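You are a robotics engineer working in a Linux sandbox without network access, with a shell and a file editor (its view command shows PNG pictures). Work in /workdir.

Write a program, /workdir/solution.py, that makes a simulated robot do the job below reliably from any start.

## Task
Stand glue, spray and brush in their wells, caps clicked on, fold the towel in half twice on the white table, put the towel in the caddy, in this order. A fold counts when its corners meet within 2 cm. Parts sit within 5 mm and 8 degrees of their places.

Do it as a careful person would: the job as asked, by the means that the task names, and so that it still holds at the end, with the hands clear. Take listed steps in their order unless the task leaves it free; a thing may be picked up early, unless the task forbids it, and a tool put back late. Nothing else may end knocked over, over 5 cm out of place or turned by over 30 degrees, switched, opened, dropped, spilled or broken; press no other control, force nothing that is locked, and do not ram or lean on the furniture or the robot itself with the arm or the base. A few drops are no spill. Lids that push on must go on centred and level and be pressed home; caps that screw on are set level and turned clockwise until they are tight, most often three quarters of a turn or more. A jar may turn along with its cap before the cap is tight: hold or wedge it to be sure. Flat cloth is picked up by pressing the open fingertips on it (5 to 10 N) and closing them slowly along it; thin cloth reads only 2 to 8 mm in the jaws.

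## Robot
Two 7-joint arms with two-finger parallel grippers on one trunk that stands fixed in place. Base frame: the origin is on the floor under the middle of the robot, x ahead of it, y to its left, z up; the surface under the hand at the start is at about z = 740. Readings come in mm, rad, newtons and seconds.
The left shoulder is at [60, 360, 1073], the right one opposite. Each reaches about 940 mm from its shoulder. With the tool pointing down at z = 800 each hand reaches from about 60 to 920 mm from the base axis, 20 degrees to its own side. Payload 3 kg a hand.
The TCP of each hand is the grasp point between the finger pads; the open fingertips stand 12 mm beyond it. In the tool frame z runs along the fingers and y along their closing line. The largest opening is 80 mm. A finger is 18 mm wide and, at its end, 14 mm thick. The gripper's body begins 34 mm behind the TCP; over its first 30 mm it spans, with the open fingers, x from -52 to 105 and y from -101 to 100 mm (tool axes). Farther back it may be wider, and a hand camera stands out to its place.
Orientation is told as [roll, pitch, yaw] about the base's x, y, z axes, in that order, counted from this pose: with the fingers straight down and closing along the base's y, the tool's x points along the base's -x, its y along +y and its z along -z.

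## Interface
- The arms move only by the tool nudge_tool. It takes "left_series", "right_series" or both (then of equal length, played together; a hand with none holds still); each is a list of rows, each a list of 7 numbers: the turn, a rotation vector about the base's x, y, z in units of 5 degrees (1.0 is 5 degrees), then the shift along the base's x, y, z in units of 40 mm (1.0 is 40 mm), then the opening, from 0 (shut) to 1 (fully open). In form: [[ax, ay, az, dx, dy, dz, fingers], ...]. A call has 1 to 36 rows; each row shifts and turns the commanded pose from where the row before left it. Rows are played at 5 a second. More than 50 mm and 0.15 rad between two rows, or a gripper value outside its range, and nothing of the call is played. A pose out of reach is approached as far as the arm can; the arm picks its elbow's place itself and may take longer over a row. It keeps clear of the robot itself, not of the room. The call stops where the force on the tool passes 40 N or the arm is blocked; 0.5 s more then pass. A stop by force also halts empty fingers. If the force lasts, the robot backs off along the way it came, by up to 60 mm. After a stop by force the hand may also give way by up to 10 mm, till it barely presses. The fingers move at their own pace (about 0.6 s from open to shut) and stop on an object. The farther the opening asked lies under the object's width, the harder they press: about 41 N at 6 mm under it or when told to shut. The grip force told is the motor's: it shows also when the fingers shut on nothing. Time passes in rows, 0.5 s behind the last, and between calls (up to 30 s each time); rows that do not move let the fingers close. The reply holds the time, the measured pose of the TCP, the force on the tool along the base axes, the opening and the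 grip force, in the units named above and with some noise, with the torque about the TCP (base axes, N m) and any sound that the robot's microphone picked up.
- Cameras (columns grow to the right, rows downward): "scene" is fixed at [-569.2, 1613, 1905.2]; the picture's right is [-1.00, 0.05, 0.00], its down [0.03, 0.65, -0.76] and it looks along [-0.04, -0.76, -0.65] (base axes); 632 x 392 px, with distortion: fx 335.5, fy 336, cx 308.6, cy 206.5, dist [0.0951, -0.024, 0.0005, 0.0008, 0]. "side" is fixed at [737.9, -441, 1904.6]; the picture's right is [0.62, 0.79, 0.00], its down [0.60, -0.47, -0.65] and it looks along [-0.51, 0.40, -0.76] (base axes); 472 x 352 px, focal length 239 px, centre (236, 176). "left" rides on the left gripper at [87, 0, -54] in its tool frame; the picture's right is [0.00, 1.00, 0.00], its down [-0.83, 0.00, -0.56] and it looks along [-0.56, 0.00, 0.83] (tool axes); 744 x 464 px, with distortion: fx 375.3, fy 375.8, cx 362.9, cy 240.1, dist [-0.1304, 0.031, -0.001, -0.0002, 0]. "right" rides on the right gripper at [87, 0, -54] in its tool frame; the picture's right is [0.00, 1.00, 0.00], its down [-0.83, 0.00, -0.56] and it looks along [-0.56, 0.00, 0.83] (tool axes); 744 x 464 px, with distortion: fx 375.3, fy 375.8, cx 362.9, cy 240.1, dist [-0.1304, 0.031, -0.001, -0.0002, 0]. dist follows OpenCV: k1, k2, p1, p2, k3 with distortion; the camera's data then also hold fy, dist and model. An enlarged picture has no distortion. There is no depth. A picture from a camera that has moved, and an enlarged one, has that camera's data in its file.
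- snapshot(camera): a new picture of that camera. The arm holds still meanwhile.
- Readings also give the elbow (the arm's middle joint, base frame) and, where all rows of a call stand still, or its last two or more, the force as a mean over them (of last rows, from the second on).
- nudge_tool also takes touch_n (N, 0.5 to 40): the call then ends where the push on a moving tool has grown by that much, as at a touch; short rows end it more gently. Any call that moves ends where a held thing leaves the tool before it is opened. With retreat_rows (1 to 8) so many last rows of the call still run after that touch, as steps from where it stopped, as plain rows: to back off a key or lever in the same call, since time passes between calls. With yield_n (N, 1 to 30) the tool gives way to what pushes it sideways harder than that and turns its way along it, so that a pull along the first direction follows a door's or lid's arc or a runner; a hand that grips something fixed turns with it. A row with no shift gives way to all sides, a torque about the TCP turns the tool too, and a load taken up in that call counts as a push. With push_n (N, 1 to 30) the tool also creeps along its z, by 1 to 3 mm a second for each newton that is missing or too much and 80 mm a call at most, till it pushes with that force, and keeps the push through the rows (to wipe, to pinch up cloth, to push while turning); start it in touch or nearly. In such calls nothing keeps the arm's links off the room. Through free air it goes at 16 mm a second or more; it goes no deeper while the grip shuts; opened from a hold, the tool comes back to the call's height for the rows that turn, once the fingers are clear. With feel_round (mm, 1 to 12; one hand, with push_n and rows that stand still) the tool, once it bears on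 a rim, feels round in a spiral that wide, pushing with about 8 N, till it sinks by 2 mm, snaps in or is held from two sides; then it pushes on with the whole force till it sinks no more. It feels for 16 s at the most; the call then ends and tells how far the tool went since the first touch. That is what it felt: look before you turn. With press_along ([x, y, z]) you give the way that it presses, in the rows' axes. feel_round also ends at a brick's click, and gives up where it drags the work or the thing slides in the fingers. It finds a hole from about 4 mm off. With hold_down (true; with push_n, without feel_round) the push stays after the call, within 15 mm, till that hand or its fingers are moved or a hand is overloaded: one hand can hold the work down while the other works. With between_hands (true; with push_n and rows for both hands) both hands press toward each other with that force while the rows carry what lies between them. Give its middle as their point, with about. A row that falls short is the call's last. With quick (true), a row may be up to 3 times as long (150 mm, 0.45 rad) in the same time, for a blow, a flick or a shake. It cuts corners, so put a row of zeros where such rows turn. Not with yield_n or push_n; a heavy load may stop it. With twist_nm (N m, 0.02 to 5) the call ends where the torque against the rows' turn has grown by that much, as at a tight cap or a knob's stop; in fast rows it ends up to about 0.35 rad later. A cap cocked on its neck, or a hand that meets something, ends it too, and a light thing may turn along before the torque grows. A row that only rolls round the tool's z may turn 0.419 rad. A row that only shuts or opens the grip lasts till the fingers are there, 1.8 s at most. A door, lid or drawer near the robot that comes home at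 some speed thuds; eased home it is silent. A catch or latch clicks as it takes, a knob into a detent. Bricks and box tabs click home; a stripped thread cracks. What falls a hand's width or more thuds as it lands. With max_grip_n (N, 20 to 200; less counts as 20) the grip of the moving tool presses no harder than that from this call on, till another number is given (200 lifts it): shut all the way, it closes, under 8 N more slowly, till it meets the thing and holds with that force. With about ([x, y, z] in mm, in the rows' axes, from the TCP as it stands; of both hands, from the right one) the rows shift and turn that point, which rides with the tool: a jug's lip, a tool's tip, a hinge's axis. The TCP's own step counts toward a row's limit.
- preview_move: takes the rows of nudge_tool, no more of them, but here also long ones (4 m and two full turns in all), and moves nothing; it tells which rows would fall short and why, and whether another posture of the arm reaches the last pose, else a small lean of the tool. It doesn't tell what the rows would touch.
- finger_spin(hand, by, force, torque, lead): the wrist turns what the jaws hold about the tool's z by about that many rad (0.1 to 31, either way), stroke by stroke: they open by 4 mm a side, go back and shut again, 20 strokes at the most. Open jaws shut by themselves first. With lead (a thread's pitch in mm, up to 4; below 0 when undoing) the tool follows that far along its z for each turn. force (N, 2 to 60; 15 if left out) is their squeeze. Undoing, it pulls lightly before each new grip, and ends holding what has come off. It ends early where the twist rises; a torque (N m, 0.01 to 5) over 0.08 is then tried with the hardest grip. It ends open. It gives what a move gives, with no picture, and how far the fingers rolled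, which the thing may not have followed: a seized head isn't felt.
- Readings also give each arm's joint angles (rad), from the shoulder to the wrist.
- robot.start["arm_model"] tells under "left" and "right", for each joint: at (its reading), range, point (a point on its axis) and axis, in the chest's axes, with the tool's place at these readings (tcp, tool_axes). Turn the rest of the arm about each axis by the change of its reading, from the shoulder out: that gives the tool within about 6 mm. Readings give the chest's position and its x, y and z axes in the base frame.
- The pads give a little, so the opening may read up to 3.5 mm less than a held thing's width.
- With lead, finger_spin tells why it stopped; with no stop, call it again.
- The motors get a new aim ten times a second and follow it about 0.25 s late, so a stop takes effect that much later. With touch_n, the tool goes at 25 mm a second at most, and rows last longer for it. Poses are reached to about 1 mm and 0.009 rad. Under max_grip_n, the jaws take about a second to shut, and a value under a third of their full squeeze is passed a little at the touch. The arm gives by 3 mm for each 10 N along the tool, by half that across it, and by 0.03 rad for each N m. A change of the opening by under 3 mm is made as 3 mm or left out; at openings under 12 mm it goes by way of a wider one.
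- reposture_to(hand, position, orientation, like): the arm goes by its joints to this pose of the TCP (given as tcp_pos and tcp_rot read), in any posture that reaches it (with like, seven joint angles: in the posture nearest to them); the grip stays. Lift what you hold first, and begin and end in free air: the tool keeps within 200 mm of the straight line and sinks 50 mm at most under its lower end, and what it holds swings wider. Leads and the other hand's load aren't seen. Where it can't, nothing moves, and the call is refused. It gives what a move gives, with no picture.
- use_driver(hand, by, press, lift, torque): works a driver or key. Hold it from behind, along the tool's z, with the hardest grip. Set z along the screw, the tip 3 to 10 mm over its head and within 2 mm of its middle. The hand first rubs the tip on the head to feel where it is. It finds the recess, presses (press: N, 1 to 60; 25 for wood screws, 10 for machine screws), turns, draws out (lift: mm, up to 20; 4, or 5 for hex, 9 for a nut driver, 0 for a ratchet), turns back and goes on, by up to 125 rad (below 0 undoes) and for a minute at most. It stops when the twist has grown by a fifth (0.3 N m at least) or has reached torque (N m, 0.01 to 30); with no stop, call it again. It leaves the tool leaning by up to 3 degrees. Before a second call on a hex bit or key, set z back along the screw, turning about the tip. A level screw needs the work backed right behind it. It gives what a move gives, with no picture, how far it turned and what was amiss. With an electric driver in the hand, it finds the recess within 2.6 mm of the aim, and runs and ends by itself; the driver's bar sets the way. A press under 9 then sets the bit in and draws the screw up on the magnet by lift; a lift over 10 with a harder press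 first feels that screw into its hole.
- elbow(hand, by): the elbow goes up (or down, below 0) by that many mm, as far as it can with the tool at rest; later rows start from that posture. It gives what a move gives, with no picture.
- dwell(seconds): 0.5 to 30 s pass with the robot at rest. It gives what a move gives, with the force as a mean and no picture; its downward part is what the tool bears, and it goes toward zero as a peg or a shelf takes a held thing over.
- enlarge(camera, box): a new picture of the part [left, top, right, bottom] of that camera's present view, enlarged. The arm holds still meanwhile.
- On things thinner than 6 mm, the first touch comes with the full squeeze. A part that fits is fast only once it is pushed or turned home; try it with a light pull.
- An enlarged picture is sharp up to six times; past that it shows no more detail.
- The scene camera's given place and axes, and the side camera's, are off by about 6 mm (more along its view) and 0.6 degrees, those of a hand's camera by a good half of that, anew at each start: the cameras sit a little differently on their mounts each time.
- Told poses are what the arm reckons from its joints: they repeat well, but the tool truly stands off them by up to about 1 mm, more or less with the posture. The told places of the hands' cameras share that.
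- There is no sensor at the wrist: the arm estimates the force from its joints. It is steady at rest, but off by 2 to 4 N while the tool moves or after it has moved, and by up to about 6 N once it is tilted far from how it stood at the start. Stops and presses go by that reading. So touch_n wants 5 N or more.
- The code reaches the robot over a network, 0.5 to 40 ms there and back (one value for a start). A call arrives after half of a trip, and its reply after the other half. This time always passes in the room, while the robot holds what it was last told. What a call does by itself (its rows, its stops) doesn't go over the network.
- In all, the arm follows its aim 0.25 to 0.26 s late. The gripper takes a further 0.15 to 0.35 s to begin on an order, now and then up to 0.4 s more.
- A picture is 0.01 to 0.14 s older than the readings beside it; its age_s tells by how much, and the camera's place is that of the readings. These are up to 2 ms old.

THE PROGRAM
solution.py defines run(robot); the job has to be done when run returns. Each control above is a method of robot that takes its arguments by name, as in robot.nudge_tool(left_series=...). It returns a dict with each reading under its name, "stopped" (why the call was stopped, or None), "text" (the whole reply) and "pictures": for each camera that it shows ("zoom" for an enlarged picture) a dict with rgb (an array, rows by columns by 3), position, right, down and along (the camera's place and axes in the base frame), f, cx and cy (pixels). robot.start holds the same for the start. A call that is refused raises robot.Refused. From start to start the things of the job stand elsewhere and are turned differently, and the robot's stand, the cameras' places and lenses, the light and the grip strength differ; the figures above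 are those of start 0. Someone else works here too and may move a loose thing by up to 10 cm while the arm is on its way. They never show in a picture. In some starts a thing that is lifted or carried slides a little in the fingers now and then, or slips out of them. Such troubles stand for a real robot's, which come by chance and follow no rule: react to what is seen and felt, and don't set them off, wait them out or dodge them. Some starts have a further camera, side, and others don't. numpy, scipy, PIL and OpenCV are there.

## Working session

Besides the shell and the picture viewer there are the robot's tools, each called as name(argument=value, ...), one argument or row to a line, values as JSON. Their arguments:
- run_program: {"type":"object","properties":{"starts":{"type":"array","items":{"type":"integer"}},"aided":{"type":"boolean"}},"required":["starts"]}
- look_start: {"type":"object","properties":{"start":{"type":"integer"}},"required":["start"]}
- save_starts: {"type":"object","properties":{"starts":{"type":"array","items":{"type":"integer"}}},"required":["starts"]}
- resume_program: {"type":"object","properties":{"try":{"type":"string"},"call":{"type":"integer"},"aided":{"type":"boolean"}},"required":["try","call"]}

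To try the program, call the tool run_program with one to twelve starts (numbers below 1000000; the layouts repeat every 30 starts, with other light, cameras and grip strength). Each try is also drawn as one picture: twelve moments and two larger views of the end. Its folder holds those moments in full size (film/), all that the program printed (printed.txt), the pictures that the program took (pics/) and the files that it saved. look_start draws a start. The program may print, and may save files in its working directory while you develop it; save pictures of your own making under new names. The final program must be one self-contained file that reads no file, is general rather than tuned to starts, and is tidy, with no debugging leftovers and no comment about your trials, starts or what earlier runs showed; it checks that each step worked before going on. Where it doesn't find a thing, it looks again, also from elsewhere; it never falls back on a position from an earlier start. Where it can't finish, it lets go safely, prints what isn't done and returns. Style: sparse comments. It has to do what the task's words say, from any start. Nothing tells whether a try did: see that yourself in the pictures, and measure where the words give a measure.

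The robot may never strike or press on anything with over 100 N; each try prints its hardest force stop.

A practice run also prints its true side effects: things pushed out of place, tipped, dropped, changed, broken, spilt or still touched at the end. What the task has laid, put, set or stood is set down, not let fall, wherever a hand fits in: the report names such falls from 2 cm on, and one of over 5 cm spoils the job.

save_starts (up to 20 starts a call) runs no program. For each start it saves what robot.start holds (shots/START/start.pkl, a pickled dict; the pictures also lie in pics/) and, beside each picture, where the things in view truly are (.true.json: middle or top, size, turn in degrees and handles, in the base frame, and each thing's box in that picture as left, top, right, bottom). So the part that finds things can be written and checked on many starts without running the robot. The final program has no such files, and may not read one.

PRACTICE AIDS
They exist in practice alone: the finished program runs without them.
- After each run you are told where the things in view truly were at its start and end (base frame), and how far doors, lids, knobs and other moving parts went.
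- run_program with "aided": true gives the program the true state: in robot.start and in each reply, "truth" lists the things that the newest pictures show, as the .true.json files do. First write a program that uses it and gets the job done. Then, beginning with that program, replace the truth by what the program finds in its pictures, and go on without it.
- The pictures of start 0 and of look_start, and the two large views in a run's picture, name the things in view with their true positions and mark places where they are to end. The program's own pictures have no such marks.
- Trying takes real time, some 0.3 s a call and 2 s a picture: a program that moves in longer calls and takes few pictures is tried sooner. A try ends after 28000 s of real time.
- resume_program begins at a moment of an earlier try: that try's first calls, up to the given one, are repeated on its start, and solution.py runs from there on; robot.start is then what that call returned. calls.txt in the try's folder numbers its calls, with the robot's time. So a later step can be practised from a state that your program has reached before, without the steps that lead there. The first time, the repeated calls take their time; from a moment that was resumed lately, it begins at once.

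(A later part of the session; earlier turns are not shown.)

```bash
cd /workdir; cat src/e_stow.py
```

```text
# ---------------------------------------------------------------- glue, spray, brush and caps

GRIP_HEIGHT = {"glue": 55.0, "spray": 66.0, "brush": 62.0, "glue cap": 21.0, "spray cap": 26.0}


def grasp(thing, axes, shallow, lower):
    """The hand's pose for a grip on the thing with these axes."""
    along = GRIP_HEIGHT[thing.name] - lower
    p = thing.place((0, 0, along if thing.lean() < 135 else thing.height - along))
    if 45 < thing.lean() < 135:
        tips = hand_points(0)[hand_points(0)[:, 2] > -11]
        shallow += max(0, 2 - thing.radius - (tips @ axes[2]).min())
    return p + shallow * axes[:, 2] / axes[2, 2], axes


def easy_yaw(h, p):
    return heading(p - shoulder(h)) - 20 * SIDE[h]


def strain(h, p, axes):
    """How awkward a pose is for the wrist."""
    yaw, tilt, _ = angles(h, p, axes)
    if tilt < 40:
        return abs(yaw - easy_yaw(h, p)) / 60
    aside = abs(wrap(yaw - heading(p - shoulder(h))))
    return abs(aside - 70) / 30 + 10 * (aside > 125)


class Stower:
    def __init__(self, bench):
        self.bench, self.rig, self.hand = bench, bench.rig, "left"
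        self.pressed, self.hold = set(), None

    @property
    def held(self):
        thing, pose = self.hold
        return thing.carried(pose, self.pose())

    @held.setter
    def held(self, thing):
        self.hold = thing, self.pose()

    def pose(self):
        return self.rig.pose(self.hand)

    def use(self, h):
        if h != self.hand:
            self.rig.park(self.hand)
            self.hand = h

    # ------------------------------------------------------------ looking

    def survey(self, attempt=0):
        """Finds the caddy again, checks what is stowed and finds what is loose."""
        bench = self.bench
        self.use("left")
        views = bench.measure_caddy(self.hand, 330 + 40 * min(attempt, 3), -40 * (attempt % 3))
        blank = [np.zeros_like(view.open) for view in views]
        for name in WELLS:
            yaws = range(0, 180, 15) if name == "brush" else [0]
            options = {(): 0.15 if name in bench.done else 0.48,
                       (name,): max(agreement(stowed(name, bench.caddy, False, yaw), views, blank) for yaw in yaws)}
            if name in SHOULDERS:
                options[name, name + " cap"] = agreement(stowed(name, bench.caddy, True), views, blank)
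            log('  stowed?', name, np.round(list(options.values()), 2))  #D
            bench.done = bench.done - {name, name + " cap"} | set(max(options, key=options.get))
        self.pressed &= bench.done
        bench.loose = {}
        for name in ORDER:
            if name not in bench.done:
                self.find(name, views)

    def find(self, name, views):
        thing = find_thing(name, views, self.bench.caddy, self.bench.things(name))
        if thing:
            self.bench.loose[name] = thing
        log('  found', name, thing and (thing.centre().round(1), round(thing.lean()), round(heading(thing.axes[:, 2]))))  #D

    def search(self, name):
        """Looks round the caddy for a thing that isn't in it, and again from nearer where it has fallen over."""
        bench = self.bench
        for radius, way in itertools.product((170, 380), (0, 90, 180, 270)):
            if name not in bench.loose:
                p = bench.caddy.place(at(vec(0, 30, 0) + radius * toward(way), TABLE))
                self.find(name, bench.vantages(self.hand, np.clip(p, (330, -400, 0), (760, 700, TABLE)), [(0, 15, 420)]))
        if name not in bench.loose:
            raise Failed(f"the {name} was not found")
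        thing = bench.loose[name]
        if name != "brush" and thing.lean() > 10 or abs(bench.caddy.local(thing.centre())[:2]).max() > 80:
            yaw = wrap(heading(thing.axes[:, 2]) + 40, 180) - 40 if thing.lean() > 10 else 0
            self.find(name, bench.vantages(self.hand, thing.centre(), [(yaw, -8, 250), (yaw - 90 * np.sign(yaw + 40), 0, 250)]))
        return bench.loose[name]

    # ------------------------------------------------------------ planning

    def goal(self, name):
        """Where the thing's foot ends, and how far above that it first meets something."""
        if name in WELLS:
            return self.bench.caddy.well(name), BLOCK - FLOOR
        bottle = self.bench.standing()[name.split()[0]]
        return bottle.place((0, 0, SHOULDERS[bottle.name])), bottle.height - SHOULDERS[bottle.name]

    def grips(self, thing, h):
        """Poses in which the fingers get round the thing, each with a cost."""
        lean, top = thing.lean(), heading(thing.axes[:, 2])
        if abs(lean - 90) > 78:
            wishes = [(0, easy_yaw(h, thing.p) + a, -15 * (lean > 90)) for a in range(-105, 106, 15)]
        else:
            wishes = [(0.3 * abs(tilt + min(lean, 15)), top + 180, tilt) for tilt in (-15, -8, -2, 12)]
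            wishes += [(2, top, tilt) for tilt in (0, 15, 30)]
        things = self.bench.things(thing.name)
        holds = [(0, 0), (4, 0), (10, 0)] if abs(lean - 90) > 45 else [(0, 0), (3, 0)] + [(0, 14), (0, 35)] * (thing.name in WELLS)
        for (cost, yaw, tilt), (shallow, lower) in itertools.product(wishes, holds):
            pick = grasp(thing, tool(yaw, tilt), shallow, lower)
            rooms = [self.bench.room(pick, 2 * thing.radius + 18, things, margin) for margin in (2, 9)]
            if rooms[0] > 1 and within_reach(h, at(pick[0], 850), pick[1]):
                yield cost + shallow + lower / 4 + 2 * (rooms[1] < 1) + strain(h, *pick), pick

    def options(self, thing, h, lean, centres):
        """Grips, each with a pose of the hand that has the thing at one of the places with that lean; the best first."""
        found = []
        for (cost, pick), centre in itertools.product(self.grips(thing, h), centres):
            axis = -pick[1][:, 1] if thing.lean() > 168 else np.cross(thing.axes[:, 2], UP)
            spin = turn(axis, thing.lean() - lean) if thing.lean() > 12 or lean == 0 else turn(pick[1][:, 1], lean)
            for a in range(0, 360, 15):
                whole = turn(UP, a) @ spin
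                place = (centre + whole @ (pick[0] - thing.centre()), whole @ pick[1])
                if place[1][2, 0] > -0.4 and place[1][2, 2] < -0.02 and strain(h, *place) < 3:
                    swing = abs(angles(h, *place)[0] - angles(h, *pick)[0]) / (60 if thing.lean() < 12 else 200)
                    found.append((cost + strain(h, *place) + swing, pick, place))
        things = [other for other in self.bench.things(thing.name) if lean or other.name != thing.name.split()[0]]
        for strict in (True, False):
            for _, pick, place in sorted(found, key=lambda option: option[0])[:400]:
                rooms = [self.bench.room(place, 2 * thing.radius + 18, things, margin) for margin in (3, 9)]
                if (rooms[1] > 5) == strict and rooms[0] > 2:
                    yield pick, place

    def direct(self, thing, h):
        if thing.lean() < 135:
            for pick, place in self.options(thing, h, 0, [self.goal(thing.name)[0] + thing.height / 2 * UP]):
                yield pick, place, [self.hover(thing.carried(pick, place), place)]

    def indirect(self, thing, h):
        """Ways to lay it down in the open so that it can be taken to its place from there."""
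        bench = self.bench
        lean = 112 if thing.lean() > 135 else 90 if thing.lean() > 45 else 0
        height = thing.height / 2 if lean == 0 else thing.radius + 0.2 * (lean - 90)
        centres = [bench.caddy.place((x, y, FLOOR + height)) for x, y in ((0, -10), (-40, -40), (40, -40), (-40, 30), (40, 30))]
        for pick, place in itertools.islice(self.options(thing, h, lean, centres), 150):
            laid = thing.carried(pick, place)
            then = resting(thing.name, bench.caddy, (*laid.centre()[:2], heading(laid.axes[:, 2]))[:3 if lean else 2])
            if bench.headroom(laid.skin() + 3 * UP, bench.things(thing.name), 10) > 0 and any(
                    cost < 3 and pose[1][:, 0] @ then.axes[:, 2] > -0.5 for cost, pose in self.grips(then, h)):
                yield pick, place, [(place[0] + 30 * UP, place[1])]

    def plan(self, thing, ways):
        """The first of the ways that an arm can go, or None."""
        rig = self.rig
        for h in HANDS:
            for pick, place, before in itertools.islice(ways(thing, h), 24):
                self.use(h)
                if rig.reaches(h, rig.route(h, rig.aim[h], pick, 910) + rig.route(h, pick, *before, 880) + [place]):
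                    log('  plan', ways.__name__, h, angles(h, *pick).round(), angles(h, *place).round())  #D
                    return pick, place
        return None

    def skin(self, thing, pose):
        return np.vstack([pose[0] + hand_points(2 * thing.radius) @ pose[1].T, thing.skin()])

    def hover(self, thing, pose):
        """From the hand's pose on a thing, a pose in which the camera sees both the thing and its place."""
        foot, entry = self.goal(thing.name)
        p, axes = pose[0] - thing.p + foot + (entry + 26) * UP, pose[1]
        if axes[2, 2] < -0.7:
            return p, axes
        things = self.bench.things(thing.name)
        return max(((p + d * axes[:, 1] - 65 * at(axes[:, 2], 0), axes) for d in (-55, 55)),
                   key=lambda aside: self.bench.headroom(self.skin(thing.carried(pose, aside), aside), things, 15))

    # ------------------------------------------------------------ handling

    def take(self, thing, pick):
        """Looks once more from just above, and grips."""
        rig, h, name = self.rig, self.hand, thing.name
        rise = thing.discs()[:, 2].max() + TIP + 22 - pick[0][2]
        rig.travel(h, pick[0] + max(rise, 50) * UP, pick[1], 2 * thing.radius + 18)
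        view = rig.look(h)
        hidden = covered(view, [other for other in self.bench.things(name) if other.height > thing.height or other.lean() < 45])
        seen = thing.refined(view, np.diag([3, 3, 0, 0, 0, 0.05 * (45 < thing.lean() < 135)]), thing.centre(), hidden)
        log('  pre', name, (seen.p - thing.p).round(1), round(agreement(seen, [view], [hidden]), 2)); cmp(rig, seen); show(view, [seen], None, 'pre')  #D
        if agreement(seen, [view], [hidden]) < 0.4:
            raise Failed(f"the {name} is no longer where it was seen")
        spin = seen.axes @ thing.axes.T
        p, axes = seen.p + spin @ (pick[0] - thing.p), spin @ pick[1]
        rig.move(h, at(p, seen.discs()[:, 2].max() + TIP + 6), axes, speed=80)
        if rig.move(h, p + rig.aim[h][0] - rig.pos(h), touch_n=8) and rig.pos(h)[2] > p[2] + 3:
            raise Failed(f"the fingers met something beside the {name}")
        rig.grip(h, 0)
        self.held = seen
        if not self.holds():
            rig.grip(h, max(2 * thing.radius + 18, rig.width(h) + 8))
            raise Failed(f"the fingers missed the {name}")
        view = rig.look(h)
        self.held = self.by_foot(seen.refined(view, self.play_in_hand(3, 0.03, 0.008), self.pose()[0]), view)
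        cmp(rig, self.held); show(view, [self.held], None, 'held')  #D

    def holds(self):
        return self.hold is not None and -4 < self.rig.width(self.hand) - 2 * self.held.radius < (2.5, 7)[self.held.name == "brush"]

    def play_in_hand(self, level, upward, swing):
        """The shifts and turns that are likely for a thing between the pads."""
        axes = self.pose()[1]
        moves = np.zeros((4, 6))
        moves[:3, :3] = 1.5 * axes[:, 1], level * unit(np.cross(axes[:, 1], UP)), upward * UP
        moves[3, 3:] = swing * axes[:, 1]
        return moves

    def by_foot(self, held, view):
        return held.refined(view, np.c_[held.axes[:, :2].T, np.zeros((2, 3))], held.p, span=(-1, 12))

    def gauge(self, view):
        """Finds out whether the held thing has slid in the fingers."""
        held = self.held
        if not self.holds():
            raise Failed(f"the {held.name} slipped out")
        pivot, blank = self.pose()[0], np.zeros_like(view.open)
        moves = self.play_in_hand(1, 1, math.radians(1))[1:]
        sunk = BLOCK - held.p[2] + 15 if held.name in WELLS else -1

        def score(q):
            return held.moved(q @ moves, pivot).match(view, blank)[0] * (1 - 0.003 * (abs(q[0]) + abs(q[2])))

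        start = max((vec(0, -d, 0) for d in range(0, 26, 2)), key=score)
        now = held.moved(climb(score, start, (2, 2, 4), 2)[0] @ moves, pivot)
        now = now.refined(view, self.play_in_hand(1, 3, 0.03), pivot, span=(sunk, 200))
        log('  gauge', (now.p - held.p).round(1), round(np.degrees(norm(twist(held.axes, now.axes))), 1), round(agreement(held, [view], [blank]), 2), round(agreement(now, [view], [blank]), 2)); cmp(self.rig, held); show(view, [held], self.bench.caddy, 'hover')  #D
        if held.p[2] - now.p[2] > 4 or norm(twist(held.axes, now.axes)) > 0.12:
            log('NOTE slid', (now.p - held.p).round(0), round(np.degrees(norm(twist(held.axes, now.axes))))); cmp(self.rig, now)  #D
            self.held = self.by_foot(now, view) if sunk < 0 else now

    def carry(self, end):
        """Takes the held thing to a pose of the hand, as low as is safe."""
        rig, h, start, held = self.rig, self.hand, self.pose(), self.held
        things = self.bench.things(held.name)
        for height in np.arange(max(start[0][2] + 15, end[0][2]), 960, 10):
            poses = rig.route(h, start, end, height)
            steps = [(a[0] + f * (b[0] - a[0]), spun(f * twist(a[1], b[1])) @ a[1])
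                     for a, b in zip(poses, poses[1:]) for f in np.linspace(0, 1, 7) if a[0][2] == b[0][2]]
            room = min((self.bench.headroom(self.skin(held.carried(start, pose), pose), things, 8) for pose in steps), default=99)
            if room > (20 if height < 875 else 8) and rig.reaches(h, poses):
                return rig.travel(h, *end, height=height, speed=130, spin=0.11)
        raise Failed(f"there is no way to carry the {held.name}")

    def target(self, view):
        """Where the held thing's foot is to end, from a close picture."""
        bench, held = self.bench, self.held
        if held.name in WELLS:
            caddy = bench.caddy.centred(view, held.name, covered(view, [held, *bench.things(held.name)]))
            if caddy is None:
                log('NOTE no well')  #D
                caddy = bench.caddy.refined(view)
            if caddy is None:
                raise Failed("the well is no longer where it was seen")
            bench.caddy = caddy
            return caddy.well(held.name)
        bottle = bench.standing()[held.name.split()[0]]
        hidden = covered(view, [held])
        seen = bottle.refined(view, np.diag([1.5, 1.5, 0, 0, 0, 0]), bottle.p, hidden, span=(55, 200))
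        log('  bottle', (seen.p - bottle.p).round(1), round(agreement(seen, [view], [hidden]), 2))  #D
        if agreement(seen, [view], [hidden]) < 0.3:
            raise Failed(f"the {bottle.name} is no longer where it was seen")
        return seen.place((0, 0, SHOULDERS[bottle.name]))

    def steer(self, foot, gaps):
        """Brings the held thing upright over a place in steps, each making good the arm's lag."""
        rig, h = self.rig, self.hand
        for k, gap in enumerate(gaps):
            (p, axes), held = self.pose(), self.held
            spin = spun(np.cross(held.axes[:, 2], UP))
            wish = foot + gap * UP + spin @ (p - held.p) + at(rig.aim[h][0] - p, 0) * (k > 0)
            if rig.move(h, wish, spin @ (rig.aim[h][1] if k else axes), **({"speed": 70} if norm(wish - p) > 30 else {"touch_n": 9})):
                break
        log('  off', (self.held.p - foot).round(1), round(self.held.lean(), 1)); cmp(rig, self.held, True)  #D

    def lower(self, foot, force):
        self.rig.shift(self.hand, (foot[2] - self.held.p[2] - 0.3 * force) * UP, touch_n=force, speed=20 if force < 10 else 10)
        log('  left', round(self.held.p[2] - foot[2], 1))  #D

    def insert(self):
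        """Feels the held thing into its place; returns whether it went in."""
        rig, h, name = self.rig, self.hand, self.held.name
        view = rig.look(h)
        self.gauge(view)
        foot, entry, clicks = self.target(view), self.goal(name)[1], rig.clicks
        self.steer(foot, (entry + 17, entry + 9, entry + 3))
        self.lower(foot, 9)
        if self.held.p[2] > foot[2] + 4 and rig.clicks == clicks:
            self.gauge(rig.look(h))
        if self.held.p[2] > foot[2] + 6 and rig.clicks == clicks:
            rig.play([{h: (), "rows": 10}], push_n=8, feel_round=5, press_along=[0, 0, -1])
            log('NOTE felt', round(self.held.p[2] - foot[2], 1))  #D
        inside = self.held.p[2] < foot[2] + (18 if name in WELLS else 7) or rig.clicks > clicks
        for force in (14, 22) if inside and name not in WELLS else ():
            if rig.clicks == clicks:
                self.lower(foot, force)
        if rig.clicks > clicks:
            self.pressed.add(name)
        return inside

    def release(self):
        rig, h, held = self.rig, self.hand, self.held
        rig.play([{h: (None, None, 2 * held.radius + 12), "rows": 3, "slow": True}])
        if held.name == "brush" and held.lean() < 45:
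            rig.grip(h, 2 * held.radius + 26)
        self.hold = None
        rig.move(h, at(rig.aim[h][0], 900), speed=100)

    def set_down(self, pose):
        self.carry((pose[0] + 30 * UP, pose[1]))
        self.rig.move(self.hand, pose[0] - 4 * UP, touch_n=7)
        self.release()

    def stow(self, thing, pick, place):
        self.take(thing, pick)
        home = self.pose()
        try:
            for _ in range(3):
                self.carry(self.hover(self.held.carried(self.pose(), place), place))
                if self.insert():
                    self.bench.done.add(thing.name)
                    return self.release()
                self.rig.shift(self.hand, 25 * UP, speed=60)
        finally:
            if self.holds():
                self.set_down(home)

    def touch(self, p, force, then=(0, 0, 0)):
        """Presses the shut fingertips on a point from above, where they have room to go on by a step."""
        rig, h, p = self.rig, self.hand, p + TIP * UP
        things = [thing for thing in self.bench.things() if np.linalg.norm(thing.discs()[:, :2] - p[:2], axis=1).min() > 12]
        for a, tilt in sorted(itertools.product(range(-120, 121, 20), (0, 20, 40)), key=lambda wish: abs(wish[0]) + 9 * wish[1]):
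            axes = tool(easy_yaw(h, p) + a, tilt)
            if all(self.bench.room((q + 8 * UP, axes), 0, things) > 0 for q in (p, p + then)) and rig.reaches(
                    h, rig.route(h, rig.aim[h], (p, axes), 910)):
                rig.travel(h, p + 20 * UP, axes, 0)
                return rig.move(h, p - 12 * UP, touch_n=force, speed=15)
        raise Failed("the fingers can't get there")

    def press_home(self, name):
        bottle = self.bench.standing()[name.split()[0]]
        top, clicks = bottle.place((0, 0, bottle.height)), self.rig.clicks
        self.touch(top, 28)
        if self.pose()[0][2] - TIP < top[2] + 1.5 or self.rig.clicks > clicks:
            self.pressed.add(name)
        log('NOTE pressed', self.rig.clicks - clicks, name in self.pressed)  #D
        self.clear()

    def draw_out(self, thing):
        """Draws a thing that the fingers can't get round away from the caddy's walls."""
        caddy, p = self.bench.caddy, thing.centre()
        way = 40 * unit(caddy.place((0, -20, p[2])) - p) * (1 if caddy.level(p) > TABLE else -1)
        log('NOTE draw out', thing.name)  #D
        self.touch(p + (thing.radius if abs(thing.lean() - 90) < 45 else thing.height / 2) * UP, 6, way)
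        self.rig.shift(self.hand, way, speed=20, push_n=5, press_along=[0, 0, -1])
        self.clear()

    def advance(self, name):
        """One step toward having a thing in its place."""
        if name in self.bench.done:
            return self.press_home(name)
        thing = self.search(name)
        if plan := self.plan(thing, self.direct):
            self.stow(thing, *plan)
        elif plan := self.plan(thing, self.indirect):
            self.take(thing, plan[0])
            self.set_down(plan[1])
        else:
            self.draw_out(thing)

    def clear(self):
        """Sets down whatever the hand still holds, and takes the hand up."""
        rig, h = self.rig, self.hand
        if self.holds():
            rig.move(h, at(rig.aim[h][0], PRESS), touch_n=7)
            rig.grip(h, rig.width(h) + 20)
        self.hold = None
        rig.move(h, at(rig.aim[h][0], max(910, rig.aim[h][0][2])), speed=100)

    def run(self):
        bench, tries, name = self.bench, dict.fromkeys(ORDER, 0), ORDER[0]
        self.rig.park(OTHER[self.hand])
        while True:
            self.survey(tries[name] * (name not in bench.done))
            due = [name for name in ORDER if name not in bench.done or name not in {*WELLS, *self.pressed}]
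            if not due:
                return
            name = min((name for name in due if name in WELLS or name.split()[0] in bench.done), key=lambda name: tries[name] // 5)
            tries[name] += 1
            if tries[name] > 10:
                raise Failed(f"the {name} could not be put in place")
            log('=== ', name)  #D
            try:
                self.advance(name)
            except Failed as trouble:
                log('TROUBLE', trouble); tr(self.rig, name)  #D
                self.clear()
```

```bash
cd /workdir; sed -n 1,125p src/c_things.py; grep -l "NOTE lost" runs/*/log.txt | tr '\n' ' '; nproc; free -g | head -2
```

```text
# ---------------------------------------------------------------- the caddy

FLOOR, RIM, BLOCK = 744.0, 762.0, 772.0
WELLS = {"glue": (-70.0, 143.0, 13.5), "spray": (0.0, 143.0, 17.0), "brush": (70.0, 143.0, 10.4)}


def caddy_edges():
    """Points on the caddy's upper edges, their dark-to-bright normals, and which belong to wells."""
    rays = np.array([toward(a) for a in range(0, 360, 9)])
    points = [vec(x, y, BLOCK) + r * rays for x, y, r in WELLS.values()]
    normals = [rays] * 3
    sides = [((-100, 170, BLOCK), (100, 170, BLOCK), 90, 30), ((-100, -107, RIM), (100, -107, RIM), -90, 20)]
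    for s, out in ((1, 0), (-1, 180)):
        sides += [((110 * s, 112, BLOCK), (110 * s, 164, BLOCK), out, 10), ((107 * s, -100, RIM), (107 * s, 90, RIM), out, 20)]
    for a, b, out, count in sides:
        points.append(np.linspace(a, b, count))
        normals.append(np.tile(toward(out), (count, 1)))
    points = np.vstack(points)
    return points, np.vstack(normals), np.arange(len(points)) < 3 * len(rays)


class Caddy:
    """The caddy at x, y (the middle of its tray) and yaw."""

    POINTS, NORMALS, IN_WELL = caddy_edges()

    def __init__(self, pose):
        self.pose, self.origin, self.axes = vec(*pose), at(pose, 0), turn(UP, pose[2])
        self.normals = self.NORMALS @ self.axes.T

    def place(self, local):
        return np.asarray(local, float) @ self.axes.T + self.origin

    def local(self, points):
        return (points - self.origin) @ self.axes

    def well(self, name):
        return self.place((*WELLS[name][:2], FLOOR))

    def level(self, points, margin=0.0):
        """Height of the caddy or the table under the points."""
        x, y, _ = np.moveaxis(self.local(points), -1, 0)
        inside = (abs(x) < 110 + margin) & (abs(y - 30) < 140 + margin)
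        return np.select([~inside, y > 106 - margin, np.maximum(abs(x), abs(y)) > 104 - margin], [TABLE, BLOCK, RIM], FLOOR)

    def points(self, view):
        """The edges that show against their background: of a side that faces the camera, that is its foot."""
        points = self.place(self.POINTS)
        points[~self.IN_WELL & (np.sum((view.eye - points) * self.normals, 1) > 0), 2] = TABLE
        return points

    def contrast(self, view, light, gap):
        """How well the outer edges show, and how well those of the wells do."""
        rise = [view.sample(light, (self.points(view) + d * self.normals)[None], np.nan)[0] for d in (-gap, gap)]
        rise = np.nan_to_num(np.clip(rise[1] - rise[0], -0.2, 0.7))
        return float(rise[~self.IN_WELL].mean()), float(rise[self.IN_WELL].mean())

    def snapped(self, view):
        """The pose nearby that suits this picture best, as a first guess for its edges."""
        light = np.where(view.open, np.log(view.image.mean(2) + 0.05), np.nan).astype(np.float32)
        pose = self.pose
        for gap, steps in ((8, (4, 4, 2)), (4, (2, 2, 1)), (2, (1, 1, 0.5))):
            pose, _ = climb(lambda q: np.dot(Caddy(q).contrast(view, light, gap), (1, 0.3)), pose, steps, 2)
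        return Caddy(pose), Caddy(pose).contrast(view, light, 3)

    def observe(self, view, reach, hidden):
        points = self.points(view)
        pixels = view.project(points)
        along = view.project(points + np.cross(UP, self.normals)) - pixels
        normals = along[:, ::-1] * (1, -1) / (np.linalg.norm(along, axis=1, keepdims=True) + 1e-9)
        normals *= np.sign(np.sum(normals * (view.project(points + self.normals) - pixels), 1))[:, None]
        return normals, *view.edges(pixels, normals, reach, hidden, rising=True)

    def fitted(self, view, hidden, used, moves, reaches):
        """The caddy moved to fit some of its edges, with how many of them fit and how many could."""
        caddy = self
        for reach in reaches:
            normals, edges, found, seen = caddy.observe(view, reach, hidden)

            def misfit(q):
                return np.sum((view.project(Caddy(caddy.pose + q @ moves).points(view)) - edges) * normals, 1)[found & used]

            q = least_squares(lambda q: np.r_[misfit(q), q], np.zeros(len(moves)), loss="soft_l1", f_scale=0.2 * reach).x
            good, caddy = np.sum(abs(misfit(q)) < 1.3), Caddy(caddy.pose + q @ moves)
        log('  caddy', good, np.sum(seen & used), caddy.pose.round(1))  #D
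        return caddy, good, np.sum(seen & used)

    def refined(self, view):
        """The caddy as this picture has it, or None if it isn't about here."""
        caddy, good, most = self.snapped(view)[0].fitted(view, None, ~self.IN_WELL, 10 * np.eye(3), (5, 3, 2))
        return caddy if good > max(30, 0.55 * most) else None

    def centred(self, view, name, hidden):
        """The caddy shifted so that one well fits a close picture, or None if the well isn't there."""
        own = np.arange(len(self.POINTS)) // 40 == list(WELLS).index(name)
        caddy, good, most = self.fitted(view, hidden, own, 3 * np.eye(3)[:2], (8, 4, 2))
        return caddy if good >= max(10, 0.6 * most) else None


def find_caddy(view, last=None):
    """The empty wells tell which way round it stands; once they are taken, its last pose does."""
    chart = Chart((100, -700), (950, 800), 2.0)
    blue = view.sample((view.tones["blue"] & view.open).astype(np.uint8), chart.points(RIM))
    for blob in blobs(cv2.morphologyEx(blue, cv2.MORPH_CLOSE, np.ones((5, 5))), 4000)[:2]:
        middle, _, angle = cv2.minAreaRect(chart.place(outline(blob)).astype(np.float32))
        guesses = [Caddy((*(middle - 30 * toward(yaw + 90)[:2]), yaw)) for yaw in angle + np.arange(0, 360, 90)
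                   if last is None or abs(wrap(yaw - last.pose[2])) <= 90]
        caddy, (outer, wells) = max((guess.snapped(view) for guess in guesses), key=lambda t: sum(t[1]))
        log('  find', round(outer, 2), round(wells, 2), caddy.pose.round())  #D
        if outer > 0.22 and (last or wells > 0.2):
            return caddy
    return None


# ---------------------------------------------------------------- loose things

def drum(radius, low, high):
    return np.array([at(radius * toward(a), z) for z in (low, high) for a in range(0, 360, 10)])


def slab(width, depth, low, high):
    return np.array(list(itertools.product((-width / 2, width / 2), (-depth / 2, depth / 2), (low, high))), float)

runs/033_start1/log.txt runs/033_start13/log.txt runs/033_start17/log.txt runs/033_start2/log.txt runs/033_start3/log.txt runs/033_start4/log.txt runs/033_start5/log.txt runs/033_start9/log.txt runs/065_start6/log.txt 2
               total        used        free      shared  buff/cache   available
Mem:               3           0           3           0           0           3
```

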